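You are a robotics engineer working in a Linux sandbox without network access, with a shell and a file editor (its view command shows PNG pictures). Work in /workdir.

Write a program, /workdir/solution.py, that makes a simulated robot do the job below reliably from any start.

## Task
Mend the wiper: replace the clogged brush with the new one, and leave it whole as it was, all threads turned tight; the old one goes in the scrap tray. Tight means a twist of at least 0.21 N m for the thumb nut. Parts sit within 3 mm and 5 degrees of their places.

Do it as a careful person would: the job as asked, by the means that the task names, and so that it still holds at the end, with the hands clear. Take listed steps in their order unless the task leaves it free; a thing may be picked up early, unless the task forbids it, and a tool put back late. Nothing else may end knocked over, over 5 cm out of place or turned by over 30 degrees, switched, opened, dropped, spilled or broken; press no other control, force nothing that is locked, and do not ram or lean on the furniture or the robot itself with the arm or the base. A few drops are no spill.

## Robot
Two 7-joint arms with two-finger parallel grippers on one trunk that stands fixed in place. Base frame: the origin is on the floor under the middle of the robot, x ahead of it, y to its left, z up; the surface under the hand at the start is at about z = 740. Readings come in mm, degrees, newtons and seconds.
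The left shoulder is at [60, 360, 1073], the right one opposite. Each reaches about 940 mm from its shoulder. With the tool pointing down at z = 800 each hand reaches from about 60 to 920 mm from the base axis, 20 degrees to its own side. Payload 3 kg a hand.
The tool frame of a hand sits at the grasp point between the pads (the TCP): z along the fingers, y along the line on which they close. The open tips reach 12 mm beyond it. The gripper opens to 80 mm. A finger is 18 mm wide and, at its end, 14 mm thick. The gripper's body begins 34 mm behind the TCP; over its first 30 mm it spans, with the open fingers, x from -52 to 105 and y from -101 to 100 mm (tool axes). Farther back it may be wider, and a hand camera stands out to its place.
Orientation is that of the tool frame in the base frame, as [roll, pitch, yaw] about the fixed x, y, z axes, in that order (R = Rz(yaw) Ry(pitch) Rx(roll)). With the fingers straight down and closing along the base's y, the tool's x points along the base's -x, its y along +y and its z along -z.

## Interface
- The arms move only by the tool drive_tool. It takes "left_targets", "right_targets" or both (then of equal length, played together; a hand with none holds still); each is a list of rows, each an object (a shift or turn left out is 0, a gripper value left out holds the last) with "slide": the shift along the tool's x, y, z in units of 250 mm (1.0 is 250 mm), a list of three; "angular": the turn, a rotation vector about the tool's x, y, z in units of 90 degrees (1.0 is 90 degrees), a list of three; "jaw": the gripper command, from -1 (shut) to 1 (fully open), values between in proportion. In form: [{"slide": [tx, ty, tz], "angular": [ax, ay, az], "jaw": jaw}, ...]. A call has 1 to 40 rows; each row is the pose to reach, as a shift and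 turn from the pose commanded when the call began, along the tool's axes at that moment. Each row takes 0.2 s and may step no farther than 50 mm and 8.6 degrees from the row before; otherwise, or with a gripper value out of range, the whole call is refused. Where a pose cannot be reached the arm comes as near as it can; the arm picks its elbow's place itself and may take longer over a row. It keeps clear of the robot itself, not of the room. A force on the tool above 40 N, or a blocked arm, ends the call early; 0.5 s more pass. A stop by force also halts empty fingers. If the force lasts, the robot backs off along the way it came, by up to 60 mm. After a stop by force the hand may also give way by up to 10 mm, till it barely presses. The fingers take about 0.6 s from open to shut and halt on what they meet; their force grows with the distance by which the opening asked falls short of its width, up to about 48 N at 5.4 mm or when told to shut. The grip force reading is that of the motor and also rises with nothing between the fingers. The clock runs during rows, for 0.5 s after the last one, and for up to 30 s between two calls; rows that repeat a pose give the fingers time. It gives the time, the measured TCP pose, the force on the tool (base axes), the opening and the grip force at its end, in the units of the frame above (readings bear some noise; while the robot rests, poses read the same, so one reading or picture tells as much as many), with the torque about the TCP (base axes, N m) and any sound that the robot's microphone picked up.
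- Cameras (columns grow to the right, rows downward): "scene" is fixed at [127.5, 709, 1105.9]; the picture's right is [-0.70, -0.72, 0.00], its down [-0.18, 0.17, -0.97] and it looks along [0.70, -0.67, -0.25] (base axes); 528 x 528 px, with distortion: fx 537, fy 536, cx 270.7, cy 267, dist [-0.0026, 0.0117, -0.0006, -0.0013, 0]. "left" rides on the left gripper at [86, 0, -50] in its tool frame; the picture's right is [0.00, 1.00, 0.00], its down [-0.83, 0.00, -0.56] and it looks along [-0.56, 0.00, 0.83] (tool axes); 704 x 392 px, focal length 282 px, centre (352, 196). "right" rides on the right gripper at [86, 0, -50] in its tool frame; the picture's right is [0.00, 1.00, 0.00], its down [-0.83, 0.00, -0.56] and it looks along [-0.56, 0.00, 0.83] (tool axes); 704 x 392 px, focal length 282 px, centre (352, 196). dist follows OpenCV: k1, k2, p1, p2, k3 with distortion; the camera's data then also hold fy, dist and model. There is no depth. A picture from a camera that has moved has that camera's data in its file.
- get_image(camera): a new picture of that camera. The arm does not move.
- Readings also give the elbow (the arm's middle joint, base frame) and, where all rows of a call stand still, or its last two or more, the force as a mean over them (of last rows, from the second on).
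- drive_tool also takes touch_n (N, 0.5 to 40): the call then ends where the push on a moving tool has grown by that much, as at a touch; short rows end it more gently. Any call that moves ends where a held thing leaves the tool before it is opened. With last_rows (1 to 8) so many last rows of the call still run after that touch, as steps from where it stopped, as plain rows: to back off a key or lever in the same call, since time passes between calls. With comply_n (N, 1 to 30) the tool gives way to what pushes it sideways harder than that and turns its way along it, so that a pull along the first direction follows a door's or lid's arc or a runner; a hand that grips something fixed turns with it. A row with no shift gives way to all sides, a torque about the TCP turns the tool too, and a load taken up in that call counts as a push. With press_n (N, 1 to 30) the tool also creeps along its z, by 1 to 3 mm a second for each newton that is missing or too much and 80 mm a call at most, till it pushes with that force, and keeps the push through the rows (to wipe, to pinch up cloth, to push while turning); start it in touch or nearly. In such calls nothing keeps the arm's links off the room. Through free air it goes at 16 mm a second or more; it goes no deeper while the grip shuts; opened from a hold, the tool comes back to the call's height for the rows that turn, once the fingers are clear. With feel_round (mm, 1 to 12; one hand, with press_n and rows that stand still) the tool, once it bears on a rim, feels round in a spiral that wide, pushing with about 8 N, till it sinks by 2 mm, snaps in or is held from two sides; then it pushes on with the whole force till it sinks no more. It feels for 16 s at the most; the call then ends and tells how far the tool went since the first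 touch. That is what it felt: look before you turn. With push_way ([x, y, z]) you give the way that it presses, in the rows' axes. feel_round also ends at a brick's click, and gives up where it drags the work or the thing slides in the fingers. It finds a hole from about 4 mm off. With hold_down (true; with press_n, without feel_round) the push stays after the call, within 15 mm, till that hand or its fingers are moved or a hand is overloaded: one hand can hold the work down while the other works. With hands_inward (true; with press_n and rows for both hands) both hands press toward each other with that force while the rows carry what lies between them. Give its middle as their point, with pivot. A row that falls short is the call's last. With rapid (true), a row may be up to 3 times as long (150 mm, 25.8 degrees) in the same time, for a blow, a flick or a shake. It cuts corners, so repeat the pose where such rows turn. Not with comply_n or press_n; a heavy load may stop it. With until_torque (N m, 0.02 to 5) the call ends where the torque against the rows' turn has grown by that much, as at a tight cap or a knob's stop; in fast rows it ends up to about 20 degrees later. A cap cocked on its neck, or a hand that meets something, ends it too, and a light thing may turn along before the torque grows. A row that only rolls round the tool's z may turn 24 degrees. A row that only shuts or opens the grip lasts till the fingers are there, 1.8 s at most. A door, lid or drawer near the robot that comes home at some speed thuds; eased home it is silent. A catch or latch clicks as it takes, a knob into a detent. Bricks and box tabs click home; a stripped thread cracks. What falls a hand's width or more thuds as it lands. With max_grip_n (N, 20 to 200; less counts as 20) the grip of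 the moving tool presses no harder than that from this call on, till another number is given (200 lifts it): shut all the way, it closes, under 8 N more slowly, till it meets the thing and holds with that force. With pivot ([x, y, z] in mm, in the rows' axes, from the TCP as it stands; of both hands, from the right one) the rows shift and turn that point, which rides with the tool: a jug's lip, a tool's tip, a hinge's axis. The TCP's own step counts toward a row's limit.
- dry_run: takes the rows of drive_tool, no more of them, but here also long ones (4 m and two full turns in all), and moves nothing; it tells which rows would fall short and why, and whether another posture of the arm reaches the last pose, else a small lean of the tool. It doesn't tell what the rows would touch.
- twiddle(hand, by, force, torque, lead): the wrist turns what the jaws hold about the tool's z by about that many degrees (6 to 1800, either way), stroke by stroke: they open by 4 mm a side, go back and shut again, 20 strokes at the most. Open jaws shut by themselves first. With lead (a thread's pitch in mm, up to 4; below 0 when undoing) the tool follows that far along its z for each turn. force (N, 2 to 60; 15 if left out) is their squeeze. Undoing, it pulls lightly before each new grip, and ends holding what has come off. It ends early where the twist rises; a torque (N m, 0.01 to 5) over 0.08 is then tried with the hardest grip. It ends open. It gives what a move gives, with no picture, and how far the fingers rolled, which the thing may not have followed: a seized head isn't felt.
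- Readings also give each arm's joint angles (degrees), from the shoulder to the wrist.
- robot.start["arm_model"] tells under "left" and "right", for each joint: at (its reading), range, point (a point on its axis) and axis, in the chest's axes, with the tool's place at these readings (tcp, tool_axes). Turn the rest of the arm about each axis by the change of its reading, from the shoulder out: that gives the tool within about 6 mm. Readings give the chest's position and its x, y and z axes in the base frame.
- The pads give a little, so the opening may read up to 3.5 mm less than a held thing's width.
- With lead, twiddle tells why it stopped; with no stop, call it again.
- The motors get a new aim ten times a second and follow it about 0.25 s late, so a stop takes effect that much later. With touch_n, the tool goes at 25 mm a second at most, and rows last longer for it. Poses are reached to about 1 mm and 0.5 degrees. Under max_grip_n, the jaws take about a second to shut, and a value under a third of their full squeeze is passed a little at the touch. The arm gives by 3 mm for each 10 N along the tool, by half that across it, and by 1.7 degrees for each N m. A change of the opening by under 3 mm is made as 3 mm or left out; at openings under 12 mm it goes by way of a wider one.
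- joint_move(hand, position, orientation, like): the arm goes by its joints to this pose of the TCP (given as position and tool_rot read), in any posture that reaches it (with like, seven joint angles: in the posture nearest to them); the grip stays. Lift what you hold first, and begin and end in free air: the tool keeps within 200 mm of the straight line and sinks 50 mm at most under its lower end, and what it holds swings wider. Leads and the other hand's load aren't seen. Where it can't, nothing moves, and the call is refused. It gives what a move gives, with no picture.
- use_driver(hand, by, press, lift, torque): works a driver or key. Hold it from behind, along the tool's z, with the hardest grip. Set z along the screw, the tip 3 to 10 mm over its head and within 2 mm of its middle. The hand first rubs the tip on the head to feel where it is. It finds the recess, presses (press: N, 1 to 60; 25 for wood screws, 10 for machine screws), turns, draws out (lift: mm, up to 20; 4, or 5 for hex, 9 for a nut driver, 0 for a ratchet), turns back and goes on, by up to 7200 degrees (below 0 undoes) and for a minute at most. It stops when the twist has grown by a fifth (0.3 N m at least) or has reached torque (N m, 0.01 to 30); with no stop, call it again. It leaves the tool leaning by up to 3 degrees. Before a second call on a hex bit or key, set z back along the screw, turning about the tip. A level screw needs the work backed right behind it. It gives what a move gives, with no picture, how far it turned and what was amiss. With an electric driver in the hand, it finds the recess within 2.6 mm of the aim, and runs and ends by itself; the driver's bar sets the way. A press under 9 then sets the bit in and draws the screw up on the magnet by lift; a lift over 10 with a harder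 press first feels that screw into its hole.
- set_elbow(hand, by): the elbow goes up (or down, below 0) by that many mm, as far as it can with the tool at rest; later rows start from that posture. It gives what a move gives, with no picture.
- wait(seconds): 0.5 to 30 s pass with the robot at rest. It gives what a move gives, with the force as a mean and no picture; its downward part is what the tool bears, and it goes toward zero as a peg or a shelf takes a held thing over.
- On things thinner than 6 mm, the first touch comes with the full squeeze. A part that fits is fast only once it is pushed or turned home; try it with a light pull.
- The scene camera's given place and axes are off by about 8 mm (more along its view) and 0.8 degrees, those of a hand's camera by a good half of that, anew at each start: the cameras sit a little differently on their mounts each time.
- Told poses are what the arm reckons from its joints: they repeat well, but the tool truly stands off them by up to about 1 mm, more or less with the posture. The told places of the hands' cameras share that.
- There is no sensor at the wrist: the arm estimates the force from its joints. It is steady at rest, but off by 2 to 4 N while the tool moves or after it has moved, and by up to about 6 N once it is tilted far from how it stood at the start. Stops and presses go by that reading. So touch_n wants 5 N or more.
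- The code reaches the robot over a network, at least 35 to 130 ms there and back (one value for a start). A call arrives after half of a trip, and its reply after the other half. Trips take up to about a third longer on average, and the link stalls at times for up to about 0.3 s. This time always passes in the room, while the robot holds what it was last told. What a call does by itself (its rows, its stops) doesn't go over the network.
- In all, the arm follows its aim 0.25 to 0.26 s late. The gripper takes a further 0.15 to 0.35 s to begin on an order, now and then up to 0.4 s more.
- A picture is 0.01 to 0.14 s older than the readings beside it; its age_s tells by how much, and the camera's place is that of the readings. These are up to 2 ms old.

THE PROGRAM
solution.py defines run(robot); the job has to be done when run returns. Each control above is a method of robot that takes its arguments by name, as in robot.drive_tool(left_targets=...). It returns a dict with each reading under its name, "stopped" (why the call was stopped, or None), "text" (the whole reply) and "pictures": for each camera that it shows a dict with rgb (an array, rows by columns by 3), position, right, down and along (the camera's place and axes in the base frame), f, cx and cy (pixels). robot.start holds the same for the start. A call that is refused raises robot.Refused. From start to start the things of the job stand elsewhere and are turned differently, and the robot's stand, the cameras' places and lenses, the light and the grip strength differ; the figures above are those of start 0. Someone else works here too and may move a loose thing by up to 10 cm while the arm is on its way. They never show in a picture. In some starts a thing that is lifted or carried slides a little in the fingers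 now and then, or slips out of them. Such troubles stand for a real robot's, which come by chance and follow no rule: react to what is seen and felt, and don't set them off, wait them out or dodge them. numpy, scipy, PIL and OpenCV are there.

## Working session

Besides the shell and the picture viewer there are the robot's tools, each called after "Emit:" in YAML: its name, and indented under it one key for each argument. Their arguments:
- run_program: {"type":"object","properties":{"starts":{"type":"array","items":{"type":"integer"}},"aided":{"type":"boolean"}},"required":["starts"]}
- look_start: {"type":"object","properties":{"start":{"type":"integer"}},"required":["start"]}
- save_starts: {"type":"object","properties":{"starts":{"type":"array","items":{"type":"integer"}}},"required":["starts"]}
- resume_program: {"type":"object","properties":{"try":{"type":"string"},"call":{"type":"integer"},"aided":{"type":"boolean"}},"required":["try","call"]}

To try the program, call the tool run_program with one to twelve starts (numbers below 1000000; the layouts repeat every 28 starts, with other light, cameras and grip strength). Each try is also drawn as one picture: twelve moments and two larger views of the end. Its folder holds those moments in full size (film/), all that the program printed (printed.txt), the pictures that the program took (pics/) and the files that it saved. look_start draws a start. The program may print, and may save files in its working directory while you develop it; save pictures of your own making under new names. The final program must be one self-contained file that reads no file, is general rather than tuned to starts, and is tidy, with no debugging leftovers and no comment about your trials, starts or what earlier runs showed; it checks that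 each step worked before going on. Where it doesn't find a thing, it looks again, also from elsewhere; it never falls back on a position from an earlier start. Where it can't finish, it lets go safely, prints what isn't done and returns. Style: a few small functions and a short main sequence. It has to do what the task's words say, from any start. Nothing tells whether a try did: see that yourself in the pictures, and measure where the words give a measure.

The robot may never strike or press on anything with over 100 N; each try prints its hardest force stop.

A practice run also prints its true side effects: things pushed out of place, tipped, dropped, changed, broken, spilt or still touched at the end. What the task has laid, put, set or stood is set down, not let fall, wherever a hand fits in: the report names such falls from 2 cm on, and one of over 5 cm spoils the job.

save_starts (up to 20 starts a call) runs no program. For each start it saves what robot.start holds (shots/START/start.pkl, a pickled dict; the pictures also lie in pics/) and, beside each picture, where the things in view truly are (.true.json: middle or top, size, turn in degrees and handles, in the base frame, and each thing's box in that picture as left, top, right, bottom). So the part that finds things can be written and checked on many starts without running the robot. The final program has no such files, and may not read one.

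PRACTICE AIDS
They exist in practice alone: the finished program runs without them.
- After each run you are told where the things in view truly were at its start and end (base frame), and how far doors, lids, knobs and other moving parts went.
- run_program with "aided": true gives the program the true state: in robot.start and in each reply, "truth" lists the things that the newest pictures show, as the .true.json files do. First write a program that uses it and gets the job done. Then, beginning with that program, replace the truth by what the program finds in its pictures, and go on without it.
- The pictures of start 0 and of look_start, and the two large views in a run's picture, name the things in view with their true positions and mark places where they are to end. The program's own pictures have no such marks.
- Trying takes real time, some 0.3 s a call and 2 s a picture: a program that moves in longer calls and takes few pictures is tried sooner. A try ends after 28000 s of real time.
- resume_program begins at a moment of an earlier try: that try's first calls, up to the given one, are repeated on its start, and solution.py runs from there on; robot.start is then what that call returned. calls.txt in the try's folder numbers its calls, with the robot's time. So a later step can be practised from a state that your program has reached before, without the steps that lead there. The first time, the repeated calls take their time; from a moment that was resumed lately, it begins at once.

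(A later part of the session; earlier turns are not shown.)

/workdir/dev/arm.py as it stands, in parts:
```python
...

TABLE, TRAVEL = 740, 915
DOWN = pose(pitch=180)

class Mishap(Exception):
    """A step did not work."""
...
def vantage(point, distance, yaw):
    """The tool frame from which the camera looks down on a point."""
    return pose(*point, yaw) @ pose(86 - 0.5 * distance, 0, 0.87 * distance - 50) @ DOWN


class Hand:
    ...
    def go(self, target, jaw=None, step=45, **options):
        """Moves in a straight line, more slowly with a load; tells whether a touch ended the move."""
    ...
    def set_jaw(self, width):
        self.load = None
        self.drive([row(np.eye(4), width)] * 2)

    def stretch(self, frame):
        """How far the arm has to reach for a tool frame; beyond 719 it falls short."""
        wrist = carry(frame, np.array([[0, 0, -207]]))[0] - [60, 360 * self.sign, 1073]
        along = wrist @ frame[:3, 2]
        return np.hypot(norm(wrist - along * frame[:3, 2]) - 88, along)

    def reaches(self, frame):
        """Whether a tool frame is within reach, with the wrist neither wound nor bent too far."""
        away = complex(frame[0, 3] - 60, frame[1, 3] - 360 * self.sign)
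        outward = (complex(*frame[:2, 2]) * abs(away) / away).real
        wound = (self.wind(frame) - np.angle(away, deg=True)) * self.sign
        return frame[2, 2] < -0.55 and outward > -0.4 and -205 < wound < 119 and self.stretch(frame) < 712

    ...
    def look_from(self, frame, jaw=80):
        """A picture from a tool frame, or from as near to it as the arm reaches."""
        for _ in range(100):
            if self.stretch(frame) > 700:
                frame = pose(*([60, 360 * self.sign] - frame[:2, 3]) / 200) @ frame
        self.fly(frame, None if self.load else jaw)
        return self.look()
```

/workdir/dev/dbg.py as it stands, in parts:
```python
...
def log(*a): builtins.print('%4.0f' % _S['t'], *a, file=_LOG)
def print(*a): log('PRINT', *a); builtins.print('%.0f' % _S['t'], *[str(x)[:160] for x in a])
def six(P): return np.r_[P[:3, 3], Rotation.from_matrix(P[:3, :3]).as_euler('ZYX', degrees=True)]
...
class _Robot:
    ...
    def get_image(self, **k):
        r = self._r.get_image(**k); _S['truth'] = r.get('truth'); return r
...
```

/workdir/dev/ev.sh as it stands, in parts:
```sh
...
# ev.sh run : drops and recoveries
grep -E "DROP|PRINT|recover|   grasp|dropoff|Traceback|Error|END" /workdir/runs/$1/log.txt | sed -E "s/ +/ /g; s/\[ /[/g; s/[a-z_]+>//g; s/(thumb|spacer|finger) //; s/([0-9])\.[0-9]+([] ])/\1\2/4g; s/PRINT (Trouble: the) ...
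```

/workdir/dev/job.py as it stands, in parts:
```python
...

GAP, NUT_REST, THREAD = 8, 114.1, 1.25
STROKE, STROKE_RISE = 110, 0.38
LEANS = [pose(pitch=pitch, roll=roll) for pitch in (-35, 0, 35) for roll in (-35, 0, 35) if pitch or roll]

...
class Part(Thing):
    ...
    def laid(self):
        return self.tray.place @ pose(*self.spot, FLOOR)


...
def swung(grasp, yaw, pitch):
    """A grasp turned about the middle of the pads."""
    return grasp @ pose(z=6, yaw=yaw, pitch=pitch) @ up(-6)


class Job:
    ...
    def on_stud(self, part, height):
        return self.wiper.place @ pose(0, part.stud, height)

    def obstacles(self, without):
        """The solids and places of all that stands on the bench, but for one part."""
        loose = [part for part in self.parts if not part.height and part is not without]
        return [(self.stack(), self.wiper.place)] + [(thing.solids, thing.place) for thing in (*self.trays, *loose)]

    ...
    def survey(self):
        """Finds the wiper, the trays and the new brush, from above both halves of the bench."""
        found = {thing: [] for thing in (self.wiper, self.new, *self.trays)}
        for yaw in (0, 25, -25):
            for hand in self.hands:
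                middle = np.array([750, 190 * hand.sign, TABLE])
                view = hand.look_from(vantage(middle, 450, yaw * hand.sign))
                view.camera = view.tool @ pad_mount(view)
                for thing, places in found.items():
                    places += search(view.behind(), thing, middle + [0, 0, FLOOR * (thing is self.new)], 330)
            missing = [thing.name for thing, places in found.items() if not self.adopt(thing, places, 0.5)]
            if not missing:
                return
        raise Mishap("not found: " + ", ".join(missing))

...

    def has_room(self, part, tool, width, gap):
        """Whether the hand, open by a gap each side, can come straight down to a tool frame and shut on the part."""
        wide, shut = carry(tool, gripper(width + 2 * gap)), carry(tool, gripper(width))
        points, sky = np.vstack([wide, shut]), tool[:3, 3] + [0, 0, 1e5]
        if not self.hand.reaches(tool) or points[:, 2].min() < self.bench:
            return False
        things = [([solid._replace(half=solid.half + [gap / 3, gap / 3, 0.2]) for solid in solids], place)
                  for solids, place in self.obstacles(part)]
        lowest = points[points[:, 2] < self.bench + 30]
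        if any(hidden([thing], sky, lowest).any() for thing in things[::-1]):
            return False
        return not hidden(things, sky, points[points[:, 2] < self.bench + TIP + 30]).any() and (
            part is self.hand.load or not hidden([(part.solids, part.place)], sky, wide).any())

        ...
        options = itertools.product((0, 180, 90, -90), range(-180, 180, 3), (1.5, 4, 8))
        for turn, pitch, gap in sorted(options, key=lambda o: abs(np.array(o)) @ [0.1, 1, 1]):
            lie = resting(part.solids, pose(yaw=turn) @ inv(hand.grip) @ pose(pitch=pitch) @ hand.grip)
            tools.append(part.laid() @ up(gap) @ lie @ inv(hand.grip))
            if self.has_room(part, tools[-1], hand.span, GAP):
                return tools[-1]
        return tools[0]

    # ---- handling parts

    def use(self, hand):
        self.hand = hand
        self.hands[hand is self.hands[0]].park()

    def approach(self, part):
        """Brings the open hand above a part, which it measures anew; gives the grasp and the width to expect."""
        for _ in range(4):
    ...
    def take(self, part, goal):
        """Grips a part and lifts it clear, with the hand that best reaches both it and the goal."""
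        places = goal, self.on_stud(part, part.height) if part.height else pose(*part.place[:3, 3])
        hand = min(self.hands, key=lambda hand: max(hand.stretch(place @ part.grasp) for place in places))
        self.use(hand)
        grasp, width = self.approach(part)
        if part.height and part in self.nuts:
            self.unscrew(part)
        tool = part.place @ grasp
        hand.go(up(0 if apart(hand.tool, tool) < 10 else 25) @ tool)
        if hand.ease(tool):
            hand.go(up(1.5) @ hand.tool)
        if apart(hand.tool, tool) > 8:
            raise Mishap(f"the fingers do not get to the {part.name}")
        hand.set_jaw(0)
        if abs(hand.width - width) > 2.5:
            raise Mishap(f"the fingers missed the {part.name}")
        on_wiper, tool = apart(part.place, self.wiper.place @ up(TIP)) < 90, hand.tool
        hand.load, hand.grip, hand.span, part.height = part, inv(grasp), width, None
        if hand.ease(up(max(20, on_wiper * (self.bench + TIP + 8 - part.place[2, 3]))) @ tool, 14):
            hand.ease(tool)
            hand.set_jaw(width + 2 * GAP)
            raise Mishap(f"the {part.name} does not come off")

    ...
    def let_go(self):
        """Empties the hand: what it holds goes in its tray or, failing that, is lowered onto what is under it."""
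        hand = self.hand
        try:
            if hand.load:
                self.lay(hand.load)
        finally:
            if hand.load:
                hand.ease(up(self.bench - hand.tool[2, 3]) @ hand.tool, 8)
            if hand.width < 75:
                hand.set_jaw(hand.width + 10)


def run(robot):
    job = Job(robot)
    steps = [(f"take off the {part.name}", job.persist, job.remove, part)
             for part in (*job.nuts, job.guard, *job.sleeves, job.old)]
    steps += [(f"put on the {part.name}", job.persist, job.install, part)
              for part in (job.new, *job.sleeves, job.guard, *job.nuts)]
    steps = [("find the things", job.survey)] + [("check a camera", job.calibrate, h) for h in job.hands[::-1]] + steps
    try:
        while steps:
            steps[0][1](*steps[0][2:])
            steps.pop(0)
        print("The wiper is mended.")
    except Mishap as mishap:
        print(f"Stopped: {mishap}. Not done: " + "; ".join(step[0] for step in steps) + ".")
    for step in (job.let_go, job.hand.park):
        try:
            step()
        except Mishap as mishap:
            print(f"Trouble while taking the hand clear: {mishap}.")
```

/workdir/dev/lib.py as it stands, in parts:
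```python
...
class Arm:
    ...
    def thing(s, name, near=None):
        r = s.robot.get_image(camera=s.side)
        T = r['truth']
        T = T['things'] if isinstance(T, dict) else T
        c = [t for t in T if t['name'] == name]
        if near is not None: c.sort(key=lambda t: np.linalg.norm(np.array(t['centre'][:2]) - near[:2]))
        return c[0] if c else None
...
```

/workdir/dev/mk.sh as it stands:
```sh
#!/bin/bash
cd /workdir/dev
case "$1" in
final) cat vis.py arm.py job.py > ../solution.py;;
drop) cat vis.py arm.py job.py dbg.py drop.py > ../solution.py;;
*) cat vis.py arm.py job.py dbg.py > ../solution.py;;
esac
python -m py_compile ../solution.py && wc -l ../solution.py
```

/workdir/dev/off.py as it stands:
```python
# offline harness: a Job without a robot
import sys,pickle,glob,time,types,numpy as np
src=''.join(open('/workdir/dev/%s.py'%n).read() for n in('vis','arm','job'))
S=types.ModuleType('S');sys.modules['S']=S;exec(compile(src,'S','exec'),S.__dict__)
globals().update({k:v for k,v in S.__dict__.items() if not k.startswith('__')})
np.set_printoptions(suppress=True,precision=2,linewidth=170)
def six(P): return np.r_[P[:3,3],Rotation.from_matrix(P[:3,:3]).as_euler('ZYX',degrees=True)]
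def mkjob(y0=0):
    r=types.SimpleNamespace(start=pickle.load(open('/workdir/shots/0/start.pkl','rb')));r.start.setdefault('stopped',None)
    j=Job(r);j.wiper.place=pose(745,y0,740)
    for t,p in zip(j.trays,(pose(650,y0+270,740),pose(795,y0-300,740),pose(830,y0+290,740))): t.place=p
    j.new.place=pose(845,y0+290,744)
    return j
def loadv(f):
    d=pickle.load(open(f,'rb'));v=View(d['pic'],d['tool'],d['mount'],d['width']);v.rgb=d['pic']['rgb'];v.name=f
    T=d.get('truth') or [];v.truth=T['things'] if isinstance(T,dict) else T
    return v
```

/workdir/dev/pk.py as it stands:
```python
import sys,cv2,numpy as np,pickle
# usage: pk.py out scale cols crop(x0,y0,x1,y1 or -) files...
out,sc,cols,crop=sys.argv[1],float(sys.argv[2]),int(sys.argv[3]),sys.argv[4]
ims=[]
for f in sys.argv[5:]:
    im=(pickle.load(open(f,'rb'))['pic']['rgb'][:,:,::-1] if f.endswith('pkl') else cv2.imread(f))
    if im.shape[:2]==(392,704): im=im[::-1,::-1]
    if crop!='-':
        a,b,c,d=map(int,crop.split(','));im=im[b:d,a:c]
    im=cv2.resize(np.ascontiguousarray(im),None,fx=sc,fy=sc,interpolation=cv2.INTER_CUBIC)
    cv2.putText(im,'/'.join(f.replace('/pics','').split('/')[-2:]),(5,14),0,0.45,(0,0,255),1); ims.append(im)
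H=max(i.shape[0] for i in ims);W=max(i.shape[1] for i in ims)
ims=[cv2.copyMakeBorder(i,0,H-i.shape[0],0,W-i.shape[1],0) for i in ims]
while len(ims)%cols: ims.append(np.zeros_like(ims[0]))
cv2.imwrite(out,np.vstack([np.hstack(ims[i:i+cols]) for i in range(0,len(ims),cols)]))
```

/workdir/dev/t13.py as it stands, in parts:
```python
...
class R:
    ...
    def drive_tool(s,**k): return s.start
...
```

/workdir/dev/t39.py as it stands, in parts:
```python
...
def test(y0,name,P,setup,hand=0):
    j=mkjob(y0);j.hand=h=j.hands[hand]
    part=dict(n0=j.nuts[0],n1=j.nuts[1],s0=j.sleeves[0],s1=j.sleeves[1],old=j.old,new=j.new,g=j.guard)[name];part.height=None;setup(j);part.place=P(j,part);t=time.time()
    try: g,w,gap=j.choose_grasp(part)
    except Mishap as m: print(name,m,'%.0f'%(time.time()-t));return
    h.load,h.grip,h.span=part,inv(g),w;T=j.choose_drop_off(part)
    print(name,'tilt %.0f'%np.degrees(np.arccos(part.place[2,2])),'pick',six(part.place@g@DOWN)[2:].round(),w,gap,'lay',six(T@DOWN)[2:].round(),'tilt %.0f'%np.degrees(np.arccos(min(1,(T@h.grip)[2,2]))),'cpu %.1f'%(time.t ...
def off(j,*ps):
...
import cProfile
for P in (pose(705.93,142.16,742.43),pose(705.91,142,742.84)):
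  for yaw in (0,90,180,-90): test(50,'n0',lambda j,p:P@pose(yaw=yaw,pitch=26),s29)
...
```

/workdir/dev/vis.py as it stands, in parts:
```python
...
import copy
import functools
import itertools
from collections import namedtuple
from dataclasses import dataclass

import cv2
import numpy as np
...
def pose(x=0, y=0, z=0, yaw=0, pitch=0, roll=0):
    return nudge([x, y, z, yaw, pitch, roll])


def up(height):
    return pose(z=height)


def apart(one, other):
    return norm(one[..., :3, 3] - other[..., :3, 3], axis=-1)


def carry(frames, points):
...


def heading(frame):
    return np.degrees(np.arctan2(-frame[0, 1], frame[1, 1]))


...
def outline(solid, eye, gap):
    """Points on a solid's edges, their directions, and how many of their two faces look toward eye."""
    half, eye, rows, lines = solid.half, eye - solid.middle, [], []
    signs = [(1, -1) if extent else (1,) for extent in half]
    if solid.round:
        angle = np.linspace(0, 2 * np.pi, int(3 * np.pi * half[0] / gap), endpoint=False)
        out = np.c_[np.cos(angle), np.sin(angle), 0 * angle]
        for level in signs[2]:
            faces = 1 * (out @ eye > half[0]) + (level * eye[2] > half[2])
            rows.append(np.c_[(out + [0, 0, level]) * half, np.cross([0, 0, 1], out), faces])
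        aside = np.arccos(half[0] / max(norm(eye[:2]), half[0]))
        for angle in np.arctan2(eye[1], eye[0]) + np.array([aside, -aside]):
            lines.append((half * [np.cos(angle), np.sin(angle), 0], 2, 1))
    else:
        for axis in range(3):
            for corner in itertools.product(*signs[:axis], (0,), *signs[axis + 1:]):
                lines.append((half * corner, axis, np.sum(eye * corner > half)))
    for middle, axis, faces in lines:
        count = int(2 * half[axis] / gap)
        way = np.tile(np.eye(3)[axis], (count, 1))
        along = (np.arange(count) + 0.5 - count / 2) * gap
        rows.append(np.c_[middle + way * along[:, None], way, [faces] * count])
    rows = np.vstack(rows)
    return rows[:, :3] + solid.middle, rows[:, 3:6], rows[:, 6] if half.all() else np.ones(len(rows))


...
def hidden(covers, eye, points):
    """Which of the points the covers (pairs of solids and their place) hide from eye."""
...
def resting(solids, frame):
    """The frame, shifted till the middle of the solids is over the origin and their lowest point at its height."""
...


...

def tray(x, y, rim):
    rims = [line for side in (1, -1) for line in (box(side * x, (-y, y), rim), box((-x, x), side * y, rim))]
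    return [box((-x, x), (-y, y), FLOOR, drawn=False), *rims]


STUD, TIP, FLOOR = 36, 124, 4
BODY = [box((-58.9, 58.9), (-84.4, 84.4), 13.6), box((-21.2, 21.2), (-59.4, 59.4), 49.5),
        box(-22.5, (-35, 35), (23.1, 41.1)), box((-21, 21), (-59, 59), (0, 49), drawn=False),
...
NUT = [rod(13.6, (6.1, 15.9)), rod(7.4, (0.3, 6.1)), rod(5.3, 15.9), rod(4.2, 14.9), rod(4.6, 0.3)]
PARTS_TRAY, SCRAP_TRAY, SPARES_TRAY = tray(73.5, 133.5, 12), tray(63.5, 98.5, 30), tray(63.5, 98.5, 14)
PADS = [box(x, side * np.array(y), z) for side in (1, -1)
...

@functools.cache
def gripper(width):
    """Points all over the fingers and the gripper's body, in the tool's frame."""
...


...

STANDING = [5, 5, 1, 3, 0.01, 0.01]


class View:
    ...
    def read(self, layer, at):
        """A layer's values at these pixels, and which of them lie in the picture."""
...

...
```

```bash
cd /workdir/dev; export OMP_NUM_THREADS=1 OPENBLAS_NUM_THREADS=1
python - <<'E'
s=open('job.py').read()
old=s[s.index("    def has_room"):s.index("    # ---- handling parts")]
new='''    def clashes(self, part, tool, width, gap):
        """How many points of the hand, open by a gap each side, meet something as it comes straight down and shuts."""
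        wide, shut = carry(tool, gripper(width + 2 * gap)), carry(tool, gripper(width))
        points, sky = np.vstack([wide, shut]), tool[:3, 3] + [0, 0, 1e5]
        if not self.hand.reaches(tool) or points[:, 2].min() < self.bench:
            return np.inf
        things = [([solid._replace(half=solid.half + [gap / 3, gap / 3, 0.2]) for solid in solids], place)
                  for solids, place in self.obstacles(part)]
        count = hidden(things, sky, points[points[:, 2] < self.bench + TIP + 30]).sum()
        return count if part is self.hand.load else count + hidden([(part.solids, part.place)], sky, wide).sum()

    def roomiest(self, part, hand_for, choices, costs):
        """Of all mixes of the choices, the cheapest for which the hand has room, or else the least cramped one."""
        totals = {}
        for option in sorted(itertools.product(*choices), key=lambda option: np.abs(option) @ costs):
            count = self.clashes(part, *hand_for(*option))
            if not count:
                return option
            totals[option] = np.abs(option) @ costs + 5 * count
        if min(totals.values()) == np.inf:
            raise Mishap(f"the arm does not reach with the {part.name}")
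        return min(totals, key=totals.get)

    def choose_grasp(self, part):
        """The grasp of a loose part that has room and is most like the usual one, with the width and gap there."""
        def hand_for(hold, spin, flip, pitch, lift, less):
            grasp, width = holds[hold]
            return up(lift) @ part.place @ pose(yaw=spin) @ swung(grasp, flip, pitch), width, GAP - less

        holds = [(part.grasp, part.width), *part.other_holds]
        spins, flips = (range(-180, 180, 15), [0]) if part.stud else ([0], [0, 180])
        choices = range(len(holds)), spins, flips, range(-45, 181, 5), (0, 1, 2, 4, 7), (0, 4)
        option = self.roomiest(part, hand_for, choices, [30, 0.02, 0.1, 1, 3, 3])
        tool, width, gap = hand_for(*option)
        part.place = part.place @ pose(yaw=option[1])
        return inv(part.place) @ tool, width, gap

    def choose_drop_off(self, part):
        """The tool frame that has room and brings the held part down in its tray most nearly upright."""
        def hand_for(turn, pitch, height):
            lie = resting(part.solids, pose(yaw=turn) @ inv(grip) @ pose(pitch=pitch) @ grip)
            return part.laid() @ up(height) @ lie @ inv(grip), self.hand.span, GAP

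        grip, choices = self.hand.grip, ((0, 180, 90, -90), range(-180, 180, 3), (1.5, 4, 8))
        return hand_for(*self.roomiest(part, hand_for, choices, [0.1, 1, 1]))[0]

'''
open('job.py','w').write(s.replace(old,new))
t=open('t39.py').read()
t=t.replace("print(name,'tilt","print(name,'cl',j.clashes(part,T,w,8),end=' ');h.load=None;print(j.clashes(part,part.place@g,w,gap),'tilt")
t=t[:t.index("for P in (pose(705")]+'''
for yaw in (0,180,-90): test(50,'n0',lambda j,p:pose(705.93,142.16,742.43)@pose(yaw=yaw,pitch=26),s29)
for y0 in (-100,-50,0,50,100):
  for hand in (0,1):
    j=mkjob(y0);h=j.hand=j.hands[hand];o=[]
    for p in (*j.nuts,j.guard,*j.sleeves,j.old):
        best=min(j.hands,key=lambda h:max(h.stretch(P@p.grasp) for P in (p.laid(),j.on_stud(p,p.seat))))
        if best is h:
            h.load,h.grip,h.span=p,inv(p.grasp),p.width;p.height=None
            try: T=j.choose_drop_off(p);o.append((p.name[:7],j.clashes(p,T,p.width,8),six(inv(p.laid())@T@h.grip)[2:].round().tolist()))
            except Mishap as m: o.append(m)
        p.height=None;p.place=p.laid()
    print(y0,hand,[x for x in o if x[1] or norm(x[2])>2.1],len(o))
'''
open('t39.py','w').write(t)
E
time python t39.py
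```

```text
n0 cl 0 17 tilt 46 pick [762.  33.  25. -12.] 27 4 lay [767.  90.  46.   0.] tilt 24 cpu 37.1
s1 cl 0 3 tilt 89 pick [ 769. -140.  -24.    0.] 23.2 8 lay [768.  90.  44.   0.] tilt 21 cpu 47.1
n0 cl 0 247 tilt 26 pick [763. -24. -17. -13.] 27 4 lay [767.  -0. -31.   0.] tilt 9 cpu 61.7
n0 cl 0 363 tilt 26 pick [761. 180.  51.   0.] 27 4 lay [766.  -0.  22.  -0.] tilt 3 cpu 64.1
n0 cl 0 98 tilt 26 pick [761.  90.  44.  -0.] 27 4 lay [769.  90.  49.   0.] tilt 21 cpu 64.1
-100 0 [] 2
-100 1 [] 4
-50 0 [] 3
-50 1 [] 3
0 0 [] 4
0 1 [] 2
50 0 [] 5
50 1 [] 1
100 0 [] 5
100 1 [] 1
real	4m42.099s
user	4m25.752s
sys	0m16.270s
```

```bash
cd /workdir/dev; export OMP_NUM_THREADS=1 OPENBLAS_NUM_THREADS=1
python - <<'E'
s=open('job.py').read()
def rep(a,b):
    global s
    assert s.count(a)==1,(a,s.count(a)); s=s.replace(a,b)
rep('''        """Of all mixes of the choices, the cheapest for which the hand has room, or else the least cramped one."""
        totals = {}
''','''        """Of all mixes of the choices, the cheapest for which the hand has room, or else one that only just lacks it."""
        cramped = {}
''')
rep('''            totals[option] = np.abs(option) @ costs + 5 * count
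        if min(totals.values()) == np.inf:
            raise Mishap(f"the arm does not reach with the {part.name}")
        return min(totals, key=totals.get)
''','''            if count < 40:
                cramped[option] = np.abs(option) @ costs + 5 * count
        if not cramped:
            raise Mishap(f"there is no room for the hand at the {part.name}")
        return min(cramped, key=cramped.get)
''')
rep("range(-45, 181, 5)","range(-45, 315, 5)")
rep("hand.go(up(0 if apart(hand.tool, tool) < 10 else 25) @ tool)","hand.go(up(max(0, hand.tool[2, 3] - tool[2, 3] - 10)) @ tool)")
open('job.py','w').write(s)
t=open('t39.py').read()
t=t[:t.index("for y0 in (-100")]+'''
test(-50,'n1',lambda j,p:p.laid()@pose(yaw=90)@resting(p.solids,pose(pitch=90)),lambda j:0,1)
test(-50,'n1',lambda j,p:p.laid()@pose(yaw=90)@resting(p.solids,pose(pitch=180)),lambda j:0,1)
'''
open('t39.py','w').write(t)
E
time python t39.py
```

```text
n0 cl 0 17 tilt 46 pick [762.  33.  25. -12.] 27 4 lay [767.  90.  46.   0.] tilt 24 cpu 43.9
s1 cl 0 0 tilt 89 pick [769.  35.  18. -16.] 23.2 4 lay [772.  -0. -34.  -0.] tilt 36 cpu 77.1
n0 there is no room for the hand at the thumb nut 67
n0 there is no room for the hand at the thumb nut 68
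n0 there is no room for the hand at the thumb nut 65
n1 cl 0 0 tilt 90 pick [763.  90. -20.   0.] 27 4 lay [767.   0. -32.   0.] tilt 78 cpu 6.0
n1 cl 0 0 tilt 180 pick [761.  15. -25.   0.] 27 8 lay [767. 180.  56.   0.] tilt 99 cpu 21.3
real	5m49.381s
user	5m29.856s
sys	0m19.449s
```

```bash
cd /workdir/dev; python - <<'E'
import re
def edit(f,pairs):
    s=open(f).read()
    for a,b in pairs:
        assert s.count(a)==1,(a,s.count(a)); s=s.replace(a,b)
    open(f,'w').write(s)
edit('vis.py',[
("import functools\nimport itertools\nfrom collections import namedtuple\nfrom dataclasses import dataclass\n","import itertools\nfrom collections import namedtuple\nfrom dataclasses import dataclass\nfrom functools import cache, partial\n"),
("@functools.cache","@cache"),
("    for middle, axis, faces in lines:","    for centre, axis, faces in lines:"),
("np.c_[middle + way * along","np.c_[centre + way * along"),
("def tray(x, y, rim):","def tray_shape(x, y, rim):"),
("PARTS_TRAY, SCRAP_TRAY, SPARES_TRAY = tray(73.5, 133.5, 12), tray(63.5, 98.5, 30), tray(63.5, 98.5, 14)","PARTS_TRAY, SCRAP_TRAY, SPARES_TRAY = tray_shape(73.5, 133.5, 12), tray_shape(63.5, 98.5, 30), tray_shape(63.5, 98.5, 14)"),
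("STUD, TIP, FLOOR = 36, 124, 4\n","STUD, TIP, FLOOR = 36, 124, 4  # the studs' distance from the middle, their height, and that of a tray's floor\n"),
("STANDING = [5, 5, 1, 3, 0.01, 0.01]\n","STANDING = [5, 5, 1, 3, 0.01, 0.01]  # how far a fit may shift and turn a thing that stands on the bench\n"),
])
edit('arm.py',[
("TABLE, TRAVEL = 740, 915\n","TABLE, TRAVEL = 740, 915  # the bench's rough height, and a height of the tool that clears all that is on it\n"),
])
s=open('job.py').read()
main=s[s.index("def run(robot):"):]
edit('job.py',[
("GAP, NUT_REST, THREAD = 8, 114.1, 1.25\nSTROKE, STROKE_RISE = 110, 0.38\n",
 "GAP = 8  # between an open finger and the part\nNUT_REST, THREAD = 114.1, 1.25  # a free nut's height on its stud, and the thread's pitch\nSTROKE, STROKE_RISE = 110, 0.38  # one turn of the wrist, and how far it takes a nut\n"),
("                middle = np.array([750, 190 * hand.sign, TABLE])\n                view = hand.look_from(vantage(middle, 450","                half = np.array([750, 190 * hand.sign, TABLE])\n                view = hand.look_from(vantage(half, 450"),
("thing, middle + [0, 0, FLOOR","thing, half + [0, 0, FLOOR"),
(main,'''    def plan(self):
        """The steps of the job in their order, each with its name."""
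        on, off = (self.new, *self.sleeves, self.guard, *self.nuts), (*self.nuts, self.guard, *self.sleeves, self.old)
        return [("find the things", self.survey),
                *[(f"check the {hand.side} camera", partial(self.calibrate, hand)) for hand in self.hands[::-1]],
                *[(f"take off the {part.name}", partial(self.persist, self.remove, part)) for part in off],
                *[(f"put on the {part.name}", partial(self.persist, self.install, part)) for part in on]]

    def withdraw(self):
        """Empties the working hand and takes it clear."""
        for step in (self.let_go, self.hand.park):
            try:
                step()
            except Mishap as mishap:
                print(f"Trouble while taking the hand clear: {mishap}.")


def run(robot):
    job = Job(robot)
    steps = job.plan()
    try:
        for done, (_, step) in enumerate(steps):
            step()
        print("The wiper is mended.")
    except Mishap as mishap:
        print(f"Stopped: {mishap}. Not done: " + "; ".join(name for name, _ in steps[done:]) + ".")
    finally:
        job.withdraw()
'''),
])
s=open('job.py').read().replace("                hand.set_jaw(hand.width + 10)\n\n\n    def plan","                hand.set_jaw(hand.width + 10)\n\n    def plan");open('job.py','w').write(s)
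open('move.py','w').write('''

# ======== pretend that things were moved ========
_M = dict(rng=None)
def _shift(thing, turn):
    r = _M['rng']; a = r.uniform(0, 2 * np.pi); d = r.uniform(60, 100); P = thing.place
    D = pose(*P[:2, 3]) @ pose(d * np.cos(a), d * np.sin(a), 0, r.uniform(-turn, turn)) @ pose(*-P[:2, 3])
    thing.place = D @ P; log('MOVE', thing.name, (thing.place - P)[:2, 3], '%.0f' % heading(D))
_persist = Job.persist
def persist(self, step, part):
    if _M['rng'] is None: _M['rng'] = np.random.default_rng(int(abs(self.new.place[0, 3]) * 1000))
    r = _M['rng']
    if step.__name__ == 'install': _shift(part, 25)
    elif r.random() < 0.5 or part is self.old: _shift(part.tray, 15)
    if r.random() < 0.3: _shift(self.wiper, 15)
    _persist(self, step, part)
Job.persist = persist
''')
s=open('mk.sh').read().replace("*) cat","move) cat vis.py arm.py job.py dbg.py move.py > ../solution.py;;\n*) cat");open('mk.sh','w').write(s)
E
cat vis.py arm.py job.py | awk 'length>120{print NR": "length}'; ./mk.sh move
```

```text
161: 121
749: 121
1108 ../solution.py
```

Emit:
run_program:
  starts: [41,45,49,50]
  aided: true

```text
start 41: the program ran to its end; ended at 1111 s after 550 calls; force stops 0; side effects: none; picture: runs/021_start41/film.png
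truly, at the start (base frame, mm): orange flap bar middle [766.0, 0.0, 794.0], turned -90.0 degrees; spacer bar middle [745.0, 0.0, 804.0], turned -90.0 degrees; brush middle [858.0, 256.0, 750.0], turned -80.0 degrees; finger guard middle [742.0, 0.0, 855.0], turned -90.0 degrees; thumb nut middle [745.0, 36.0, 855.0], turned -90.0 degrees; thumb nut middle [745.0, -36.0, 855.0], turned -90.0 degrees; clogged brush middle [729.0, 0.0, 816.0], turned -90.0 degrees; scrap top [795.0, -300.0, 744.0], turned -90.0 degrees; wiper block middle [745.0, 0.0, 802.0], turned -90.0 degrees; parts tray middle [650.0, 270.0, 746.0], turned -90.0 degrees; scrap tray middle [795.0, -300.0, 755.0], turned -90.0 degrees
truly, at the end (base frame, mm): orange flap bar middle [765.0, -1.0, 794.0], turned -91.0 degrees; spacer bar middle [744.0, 0.0, 804.0], turned -91.0 degrees; brush middle [858.0, 256.0, 750.0], turned -80.0 degrees; spacer sleeve middle [540.0, 208.0, 750.0], turned 141.0 degrees; spacer sleeve middle [743.0, -36.0, 832.0], turned -91.0 degrees; finger guard middle [655.0, 268.0, 768.0], turned -92.0 degrees; thumb nut middle [636.0, 225.0, 752.0], turned 38.0 degrees; thumb nut middle [606.0, 191.0, 752.0], turned 33.0 degrees; clogged brush middle [728.0, 0.0, 816.0], turned -91.0 degrees; scrap top [795.0, -300.0, 744.0], turned -90.0 degrees; parts tray middle [650.0, 270.0, 746.0], turned -90.0 degrees; scrap tray middle [795.0, -300.0, 755.0], turned -90.0 degrees
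418 Trouble: the parts tray is not to be seen.
449 Trouble: the parts tray is not to be seen.
554 Trouble: the parts tray is not to be seen.
584 Trouble: the parts tray is not to be seen.
686 Trouble: the parts tray is not to be seen.
716 Trouble: the parts tray is not to be seen.
818 Trouble: the parts tray is not to be seen.
849 Trouble: the parts tray is not to be seen.
948 Trouble: the parts tray is not to be seen.
978 Trouble: the parts tray is not to be seen.
1077 Trouble: the parts tray is not to be seen.
1107 Trouble: the parts tray is not to be seen.
1107 Stopped: it failed again and again. Not done: take off the spacer sleeve; take off the spacer sleeve; take off the clogged brush; put on the new brush; put on t

start 45: the program ran to its end; ended at 1350 s after 677 calls; force stops 0; side effects: none; picture: runs/021_start45/film.png
truly, at the start (base frame, mm): orange flap bar middle [766.0, 0.0, 794.0], turned -90.0 degrees; spacer bar middle [745.0, 0.0, 804.0], turned -90.0 degrees; brush middle [834.0, 318.0, 750.0], turned -80.0 degrees; finger guard middle [742.0, 0.0, 855.0], turned -90.0 degrees; thumb nut middle [745.0, 36.0, 855.0], turned -90.0 degrees; thumb nut middle [745.0, -36.0, 855.0], turned -90.0 degrees; clogged brush middle [729.0, 0.0, 816.0], turned -90.0 degrees; scrap top [795.0, -300.0, 744.0], turned -90.0 degrees; parts tray middle [650.0, 270.0, 746.0], turned -90.0 degrees; spares tray middle [835.0, 319.0, 747.0], turned -83.0 degrees; wiper block middle [745.0, 0.0, 802.0], turned -90.0 degrees
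truly, at the end (base frame, mm): orange flap bar middle [766.0, 1.0, 794.0], turned -90.0 degrees; spacer bar middle [744.0, 1.0, 804.0], turned -90.0 degrees; brush middle [729.0, 0.0, 816.0], turned -90.0 degrees; spacer sleeve middle [745.0, -36.0, 832.0], turned -84.0 degrees; finger guard middle [742.0, 1.0, 855.0], turned -90.0 degrees; thumb nut middle [744.0, 36.0, 855.0], turned 5.0 degrees; thumb nut middle [744.0, -36.0, 855.0], turned 42.0 degrees; clogged brush middle [795.0, -300.0, 750.0], turned -90.0 degrees; scrap top [795.0, -301.0, 744.0], turned -90.0 degrees; parts tray middle [650.0, 270.0, 746.0], turned -90.0 degrees; scrap tray middle [795.0, -301.0, 755.0], turned -90.0 degrees; spares tray middle [835.0, 319.0, 747.0], turned -83.0 degrees
680 Trouble: the wiper is not to be seen.
805 Trouble: the fingers missed the finger guard.
1344 The wiper is mended.

start 49: the program ran to its end; ended at 1250 s after 682 calls; force stops 0; side effects: none; picture: runs/021_start49/film.png
truly, at the start (base frame, mm): orange flap bar middle [766.0, 0.0, 794.0], turned -90.0 degrees; spacer bar middle [745.0, 0.0, 804.0], turned -90.0 degrees; brush middle [823.0, 300.0, 750.0], turned -89.0 degrees; finger guard middle [742.0, 0.0, 855.0], turned -90.0 degrees; thumb nut middle [745.0, 36.0, 855.0], turned -90.0 degrees; thumb nut middle [745.0, -36.0, 855.0], turned -90.0 degrees; clogged brush middle [729.0, 0.0, 816.0], turned -90.0 degrees; scrap top [795.0, -300.0, 744.0], turned -90.0 degrees; parts tray middle [650.0, 270.0, 746.0], turned -90.0 degrees; spares tray middle [824.0, 301.0, 747.0], turned -92.0 degrees
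truly, at the end (base frame, mm): orange flap bar middle [766.0, 0.0, 794.0], turned -90.0 degrees; spacer bar middle [744.0, 0.0, 804.0], turned -90.0 degrees; brush middle [729.0, 0.0, 816.0], turned -90.0 degrees; spacer sleeve middle [744.0, -36.0, 832.0], turned -136.0 degrees; finger guard middle [741.0, 1.0, 855.0], turned -90.0 degrees; thumb nut middle [744.0, 36.0, 855.0], turned -3.0 degrees; thumb nut middle [744.0, -36.0, 855.0], turned -10.0 degrees; clogged brush middle [797.0, -300.0, 750.0], turned -90.0 degrees; scrap top [795.0, -300.0, 744.0], turned -90.0 degrees; parts tray middle [650.0, 270.0, 746.0], turned -90.0 degrees; scrap tray middle [795.0, -300.0, 755.0], turned -90.0 degrees; spares tray middle [824.0, 301.0, 747.0], turned -92.0 degrees
695 Trouble: the spacer sleeve has to be set down and gripped anew.
1245 The wiper is mended.

start 50: the program ran to its end; ended at 1224 s after 620 calls; force stops 0; side effects: none; picture: runs/021_start50/film.png
truly, at the start (base frame, mm): orange flap bar middle [766.0, 100.0, 794.0], turned -90.0 degrees; spacer bar middle [745.0, 100.0, 804.0], turned -90.0 degrees; brush middle [849.0, 405.0, 750.0], turned -69.0 degrees; spacer sleeve middle [745.0, 136.0, 832.0], turned -90.0 degrees; spacer sleeve middle [745.0, 64.0, 832.0], turned -90.0 degrees; finger guard middle [742.0, 100.0, 855.0], turned -90.0 degrees; thumb nut middle [745.0, 136.0, 855.0], turned -90.0 degrees; thumb nut middle [745.0, 64.0, 855.0], turned -90.0 degrees; clogged brush middle [729.0, 100.0, 816.0], turned -90.0 degrees; scrap top [795.0, -200.0, 744.0], turned -90.0 degrees; scrap tray middle [795.0, -200.0, 755.0], turned -90.0 degrees; parts tray middle [650.0, 370.0, 746.0], turned -90.0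 degrees; wiper block middle [745.0, 100.0, 802.0], turned -90.0 degrees
truly, at the end (base frame, mm): orange flap bar middle [764.0, 100.0, 794.0], turned -91.0 degrees; spacer bar middle [743.0, 100.0, 804.0], turned -91.0 degrees; brush middle [727.0, 100.0, 816.0], turned -91.0 degrees; spacer sleeve middle [744.0, 136.0, 832.0], turned -97.0 degrees; spacer sleeve middle [742.0, 64.0, 832.0], turned -96.0 degrees; finger guard middle [740.0, 100.0, 855.0], turned -91.0 degrees; thumb nut middle [743.0, 136.0, 855.0], turned 167.0 degrees; thumb nut middle [742.0, 64.0, 855.0], turned -1.0 degrees; clogged brush middle [794.0, -200.0, 750.0], turned -90.0 degrees; scrap top [795.0, -200.0, 744.0], turned -90.0 degrees; parts tray middle [650.0, 370.0, 746.0], turned -90.0 degrees; spares tray middle [850.0, 406.0, 747.0], turned -72.0 degrees; scrap tray middle [795.0, -200.0, 755.0], turned -90.0 degrees
196 Trouble: the thumb nut slipped out of the fingers.
1218 The wiper is mended.
```

```bash
cd /workdir; f(){ awk -v a=$2 -v b=$3 '$1>=a && $1<=b' runs/$1/log.txt | sed -E "s/ +/ /g; s/\[ /[/g; s/(thumb|spacer|finger) //" | grep -vE "gauge|>> " | cut -c1-170 | head -${4:-40}; }
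f 021_start41 0 425 200 | grep -E "MOVE|tray|=====|PRINT|go " | tail -32; echo; f 021_start45 640 830 45
```

```text
 195 MOVE wiper [3.33 94.79] -8
 195 ===== remove nut -36
 316 go take [743.07 -36.05 868.89] off [0.27 -0.05 0.4 -0.15 0.24 -0.17] F [-0.6, 0.3, 0.3] str 702
 318 go take [742.7 -36.1 888.5] off [0.1 -0. -0.2 -0. 0. 0. ] F [0.8, 1.1, -2.3] str 701
 324 #36 lay>track>sight parts tray no [0.15]
 324 #36 lay>track>sight parts tray OK [0.77 0.69 0.62] [648.59 270.92 739.32 0.02] tilt 0 err [-1.4 0.9 -0.7]
 330 #37 lay>track>sight parts tray OK [0.87] [650.19 270.97 739.32 -0.01] tilt 0 err [0.2 1. -0.7]
 335 go lay [604.85 190.64 758.89] off [0.15 0.26 -0.41 -0. -0.01 0.14] F [0.2, -0.5, 0.0] str 492
 338 MOVE parts tray [14.27 -65.3 ] -2
 338 MOVE wiper [-62.44 -36.39] 12
 338 ===== remove guard 0
 355 go take [711.83 -0.07 862.98] off [-0. -0.07 -0.33 -0.33 0.06 -0.23] F [0.5, 0.4, 1.4] str 637
 358 go take [711.9 -0.2 892.49] off [0.36 -0. -0.24 -0.1 0. 0.02] F [0.5, 0.6, -2.1] str 638
 364 #41 lay>track>sight parts tray no [0.59]
 364 #41 lay>track>sight parts tray OK [0.59 0.4 0.39] [656.16 201.18 739.32 0.1 ] tilt 0 err [6.2 -68.8 -0.7]
 368 #42 lay>track>sight parts tray OK [0.71] [650.85 204.48 739.32 -2.37] tilt 0 err [0.9 -65.5 -0.7]
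 377 MOVE parts tray [-60.85 -56.32] -10
 377 MOVE wiper [-32.29 72.76] 13
 377 ===== remove sleeve 36
 395 go take [744.34 35.69 836.65] off [0.24 -0.2 -0.25 0.03 0.18 0.26] F [0.7, 2.2, 0.1] str 671
 399 go take [744. 35.6 887.47] off [-0.1 -0.2 -0.13 0. 0. -0. ] F [-0.1, 1.2, -2.3] str 671
 404 #46 lay>track>sight parts tray no [-0.01]
 404 #46 lay>track>sight parts tray no [0.52 0.45 0.44]
 409 #47 lay>track>sight parts tray no [0.01]
 409 #47 lay>track>sight parts tray no [0.51 0.44 0.42]
 413 #48 lay>track>sight parts tray no [0.03]
 413 #48 lay>track>sight parts tray no [0.41 0.41 0.35]
 418 #49 lay>track>sight parts tray no [-0.01]
 418 #49 lay>track>sight parts tray no [0.44 0.43 0.42]
 418 PRINT Trouble: the parts tray is not to be seen.
 422 #50 let_go>lay>track>sight parts tray no [-0.02]
 422 #50 let_go>lay>track>sight parts tray no [0.51 0.46 0.44]

 646 #75 take>approach>track>sight guard no [0.13]
 646 #75 take>approach>track>sight guard OK [0.88 0.58 0.57] [653.62 333.58 742.39 -0.06] tilt 0 err [-1.4 0.6 -1.6]
 652 #76 take>approach>track>sight guard OK [0.9] [654.43 333.4 742.57 -0.16] tilt 0 err [-0.6 0.4 -1.4]
 656 go take [622.93 333.49 763.57] off [0.11 1.03 0.91 -0.36 0.3 -0.22] F [-0.7, 0.1, 1.8] str 487
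 658 go take [621.9 333.1 782.7] off [-0.04 -0.1 0.19 -0. 0. -0.1 ] F [0.1, 0.5, 0.2] str 483
 664 #77 put_on>hover grip guard 0.85 [0.84 -0.1 -1.93 -0.3 -0.52 -0.33] rel [-0.29 39.16 139.17 0.1 0.44 0.55] F [-0.4, 0.0, 0.7]
 664 #77 put_on>hover>track>sight wiper no [0.03]
 664 #77 put_on>hover>track>sight wiper no [0.03]
 671 #78 put_on>hover>track>sight wiper no [-0.07]
 671 #78 put_on>hover>track>sight wiper no [-0.07]
 675 #79 put_on>hover>track>sight wiper no [-0.04]
 675 #79 put_on>hover>track>sight wiper no [-0.04]
 680 #80 put_on>hover>track>sight wiper no [0.04]
 680 #80 put_on>hover>track>sight wiper no [0.04]
 680 PRINT Trouble: the wiper is not to be seen.
 688 #81 let_go>lay grip guard 0.87 [1.02 -0.07 -2.08 -0.38 -0.73 -0.44] rel F [0.0, 0.1, 0.1]
 688 #81 let_go>lay>track>sight parts tray OK [0.81] [650.01 268.57 738.68 0. ] tilt 0 err [0. -1.4 -1.3]
 693 go let_go>lay [623.51 331.11 762.92] off [0.17 -0.39 -0.24 0.01 0.07 -0.12] F [0.6, -1.5, 0.0] str 486
 696 #82 let_go>lay>sight guard OK [0.89] [655.16 331.37 742.64 -0.17] tilt 0 err [-0.8 0.4 -1.4]
 703 #83 recover>sight wiper no [0.03]
 703 #83 recover>sight wiper OK [0.44 0.27 0.17] [744.11 0.29 738.55 -0.28] tilt 0 err [-0.9 0.3 -1.4]
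 716 #86 recover guard OK [0.78 0.78 0.78] [655.01 331.17 742.81 -0.15] tilt 0 err [-1. 0.2 -1.2]
 762 #89 recover guard OK [0.78 0.78 0.78] [655. 331.22 742.91 -0.17] tilt 0 err [-1. 0.2 -1.1]
 800 #90 take>approach>track>sight guard OK [0.9] [655.13 331.21 742.89 -0.15] tilt 0 err [-0.9 0.2 -1.1]
 804 go take [623.64 331.26 763.91] off [-0. 0.24 0.32 -0.14 0.18 -0.03] F [-2.2, 0.0, 0.9] str 488
 805 PRINT Trouble: the fingers missed the guard.
 812 #91 recover>sight wiper OK [0.7] [743.9 0.22 738.62 -0.19] tilt 0 err [-1.1 0.2 -1.4]
 824 #94 recover guard OK [0.8 0.8 0.8] [625.08 340.97 743.02 -0.01] tilt 0 err [-0.9 -0. -1. ]
```

```bash
cd /workdir; f(){ awk -v a=$2 -v b=$3 '$1>=a && $1<=b' runs/$1/log.txt | sed -E "s/ +/ /g; s/\[ /[/g; s/(thumb|spacer|finger) //" | grep -vE "gauge|>> " | cut -c1-170 | head -${4:-40}; }
f 021_start49 645 720 30
```

```text
 646 #72 put_on>hover grip sleeve 0.64 [0.12 0.18 -0.58 -0. -0.86 -0.29] rel [-0.03 -0.35 128.26 0.12 -0.2 0.23] F [0.1, 1.6, 0.8]
 646 #72 put_on>hover>sight wiper OK [0.71] [744.98 0.9 739.73 -0.46] tilt 0 err [-0. 0.9 -0.3]
 649 #73 put_on>hover grip sleeve 0.65 [0.06 0.21 -0.56 -0. -0.81 -0.27] rel [0. 0.39 128.07 -0.32 0.28 -0.1 ] F [0.0, 1.8, 0.3]
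 649 #73 put_on>hover>sight wiper OK [0.7] [744.69 0.94 739.95 -0.48] tilt 0 err [-0.3 0.9 -0.1]
 651 #74 put_on>hover grip sleeve 0.65 [0.03 0.2 -0.55 -0. -0.83 -0.29] rel [-0.09 -0.29 127.85 0.19 -0.16 0.21] F [0.1, 2.2, 0.1]
 651 #74 put_on>hover>sight wiper OK [0.68] [745.14 0.76 739.91 -0.46] tilt 0 err [0.1 0.8 -0.1]
 653 #75 put_on>hover grip sleeve 0.64 [0.09 0.2 -0.57 -0. -0.79 -0.31] rel [0.01 0.74 127.72 -0.31 0.29 -0.06] F [-0.4, 2.1, -0.6]
 653 #75 put_on>hover>sight wiper OK [0.7] [744.93 1.1 739.8 -0.48] tilt 0 err [-0.1 1.1 -0.2]
 655 #76 put_on>hover grip sleeve 0.65 [0.09 0.2 -0.57 -0. -0.79 -0.29] rel [-0.04 -0.18 128.38 0.2 -0.41 -0.18] F [-0.5, 2.1, -0.6]
 655 #76 put_on>hover>sight wiper OK [0.69] [745.09 0.71 739.73 -0.5 ] tilt 0 err [0.1 0.7 -0.3]
 661 #77 put_on grip sleeve 0.60 [0.13 0.28 -0.62 -0. -0.59 -0.36] rel [-0.83 0.17 83.19 0.21 -0.21 -0.12] F [0.1, 0.7, 1.2]
 666 #78 approach>track>sight wiper OK [0.72] [744.79 0.72 739.75 -0.47] tilt 0 err [-0.2 0.7 -0.3]
 666 MOVE sleeve [-88.95 24.27] 24
 666 ===== install sleeve -36
 677 #79 take>approach>track>sight sleeve no [0.01]
 677 #79 take>approach>track>sight sleeve no [0.23 0.22 0.13]
 682 #80 take>approach>track>sight sleeve no [-0.04]
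 682 #80 take>approach>track>sight sleeve OK [0.59 0.24 0.18] [663.44 191.98 744.03 -4.44] tilt 0 err [0.4 -0. 0. ]
 682 grasp sleeve [1.55 -0. 0.2 0. -15. -0. ] 23.2 8 tool [661.89 192.1 759.83 -4.44 -15. 0. ] cpu 2
 688 #81 take>approach>track>sight sleeve OK [0.86] [663.99 192.14 742.84 -7.86] tilt 0 err [1. 0.1 -1.2]
 692 go take [662.45 192.36 758.63] off [0.24 0.42 0.07 -0.06 -0.1 0.08] F [0.7, 1.5, 0.3] str 709
 695 go take [662.3 192.8 778.4] off [-0.62 -0.3 0.58 -0. 0. -0. ] F [0.2, 2.2, 0.9] str 706
 695 PRINT Trouble: the sleeve has to be set down and gripped anew.
 695 dropoff sleeve [-0. 0. 3.3 -0. 0. 0. ] tool [661.62 191.77 763.49 -0.2 -15. -0. ] cpu 0
 700 #82 let_go>lay grip sleeve 0.67 [0.4 0.03 -2.47 -0. 16.77 0.03] rel F [0.7, 2.2, 0.7]
 700 #82 let_go>lay>track>sight parts tray OK [0.88] [649.11 271.46 740.39 -0.03] tilt 0 err [-0.9 1.5 0.4]
 700 dropoff sleeve [0. 0. 3.3 0. 0. 0. ] tool [665.17 191.42 761.44 -0.04 -16.77 0.03] cpu 0
 704 go let_go>lay [665.17 191.42 761.44] off [0.17 0.38 0.31 -0.23 -0.03 0.06] F [0.3, 2.4, -0.8] str 702
 708 #83 let_go>lay>sight sleeve OK [0.88] [667.28 192.14 743.06 1.86] tilt 0 err [0.3 0.1 -0.9]
 714 #84 recover>sight wiper OK [0.7] [744.86 0.61 739.59 -0.39] tilt 0 err [-0.1 0.6 -0.4]
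```

```bash
cd /workdir; awk '$1>=795 && $1<=812' runs/021_start45/log.txt | cut -c1-220; grep -nE "^ *[0-9]+" runs/021_start45/calls.txt | awk '{print}' | grep -E " (79[5-9]|80[0-9]|81[0-2])\.[0-9]" | cut -c1-260; ls runs/021_start45/p09[01]*; cd dev; python pk.py /tmp/a.png 1 2 - ../runs/021_start45/p090* ../runs/021_start45/p091* ../runs/021_start45/p076* ../runs/021_start45/p078*
```

```text
 800 #90 take>approach>track>sight finger guard OK [0.9] [655.13 331.21 742.89  -0.15] tilt 0 err [-0.9  0.2 -1.1]
 804    go take [623.64 331.26 763.91] off [-0.    0.24  0.32 -0.14  0.18 -0.03] F [-2.2, 0.0, 0.9] str 488
 805 PRINT Trouble: the fingers missed the finger guard.
 812 #91 recover>sight wiper OK [0.7] [743.9    0.22 738.62  -0.19] tilt 0 err [-1.1  0.2 -1.4]
 812 #91   gauge finger guard 0.13 False tcp [-41.45  -0.93 189.59]
426:426 797.0 s drive_tool
427:427 797.8 s drive_tool
428:428 798.8 s drive_tool
429:429 799.8 s wait
430:430 799.9 s get_image
431:431 800.7 s drive_tool
432:432 803.7 s drive_tool
433:433 805.1 s drive_tool
434:434 806.5 s drive_tool
435:435 807.8 s drive_tool
436:436 811.1 s drive_tool
437:437 812.1 s wait
438:438 812.2 s get_image
runs/021_start45/p090_take-approach.pkl
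runs/021_start45/p091_recover.pkl
```

View /tmp/a.png

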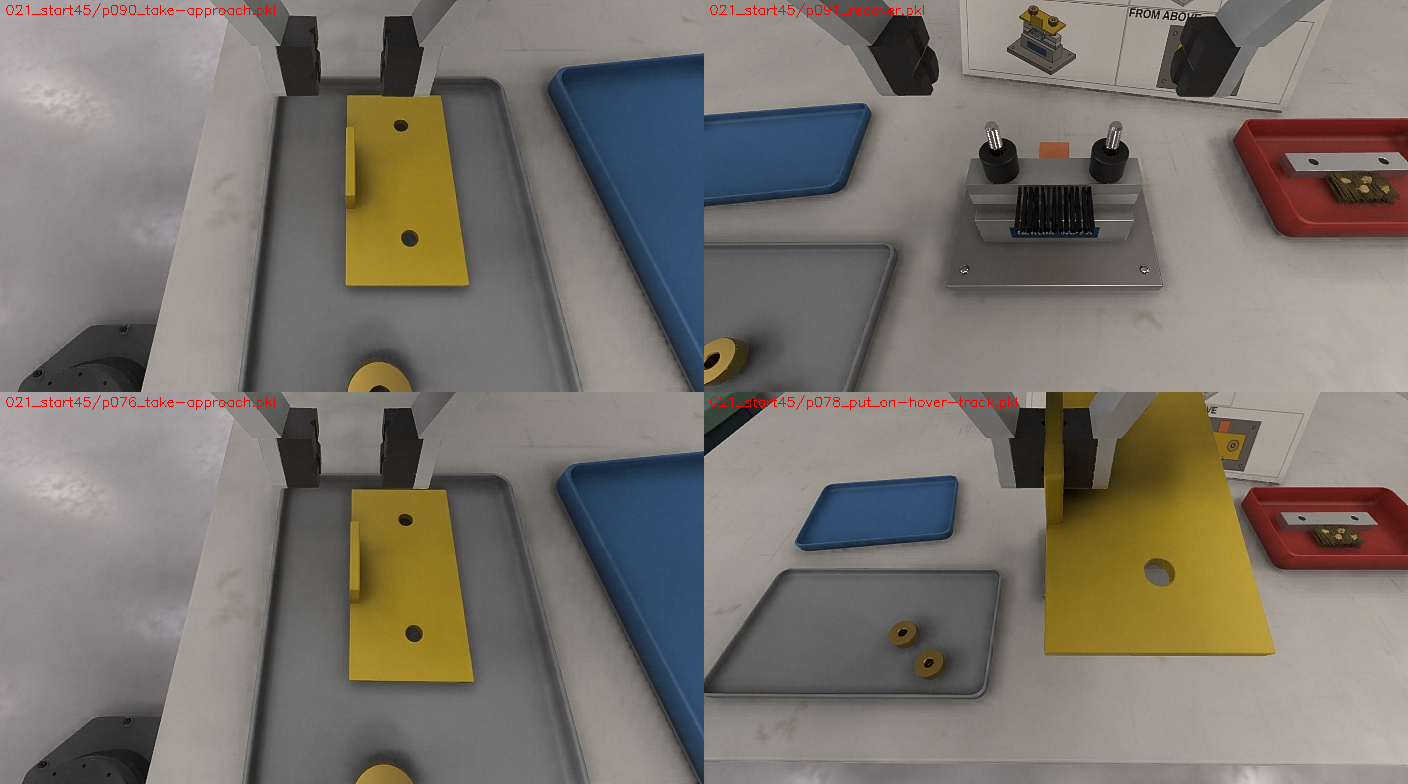

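```bash
cd /workdir; cat > solution.py <<'E'
def run(robot):
    print(robot.start['time_s'], robot.start['left_position'], robot.start['left_grip_width'])
    r = robot.get_image(camera='left')
    T = r['truth']; T = T['things'] if isinstance(T, dict) else T
    print([(t['name'], t['centre'], t['yaw']) for t in T if 'guard' in t['name']])
    r = robot.drive_tool(left_targets=[{'jaw': -1}] * 2)
    print(r['left_grip_width'], r['left_gripper_force'])
    robot.get_image(camera='left')
E
```

```text
(no output)
```

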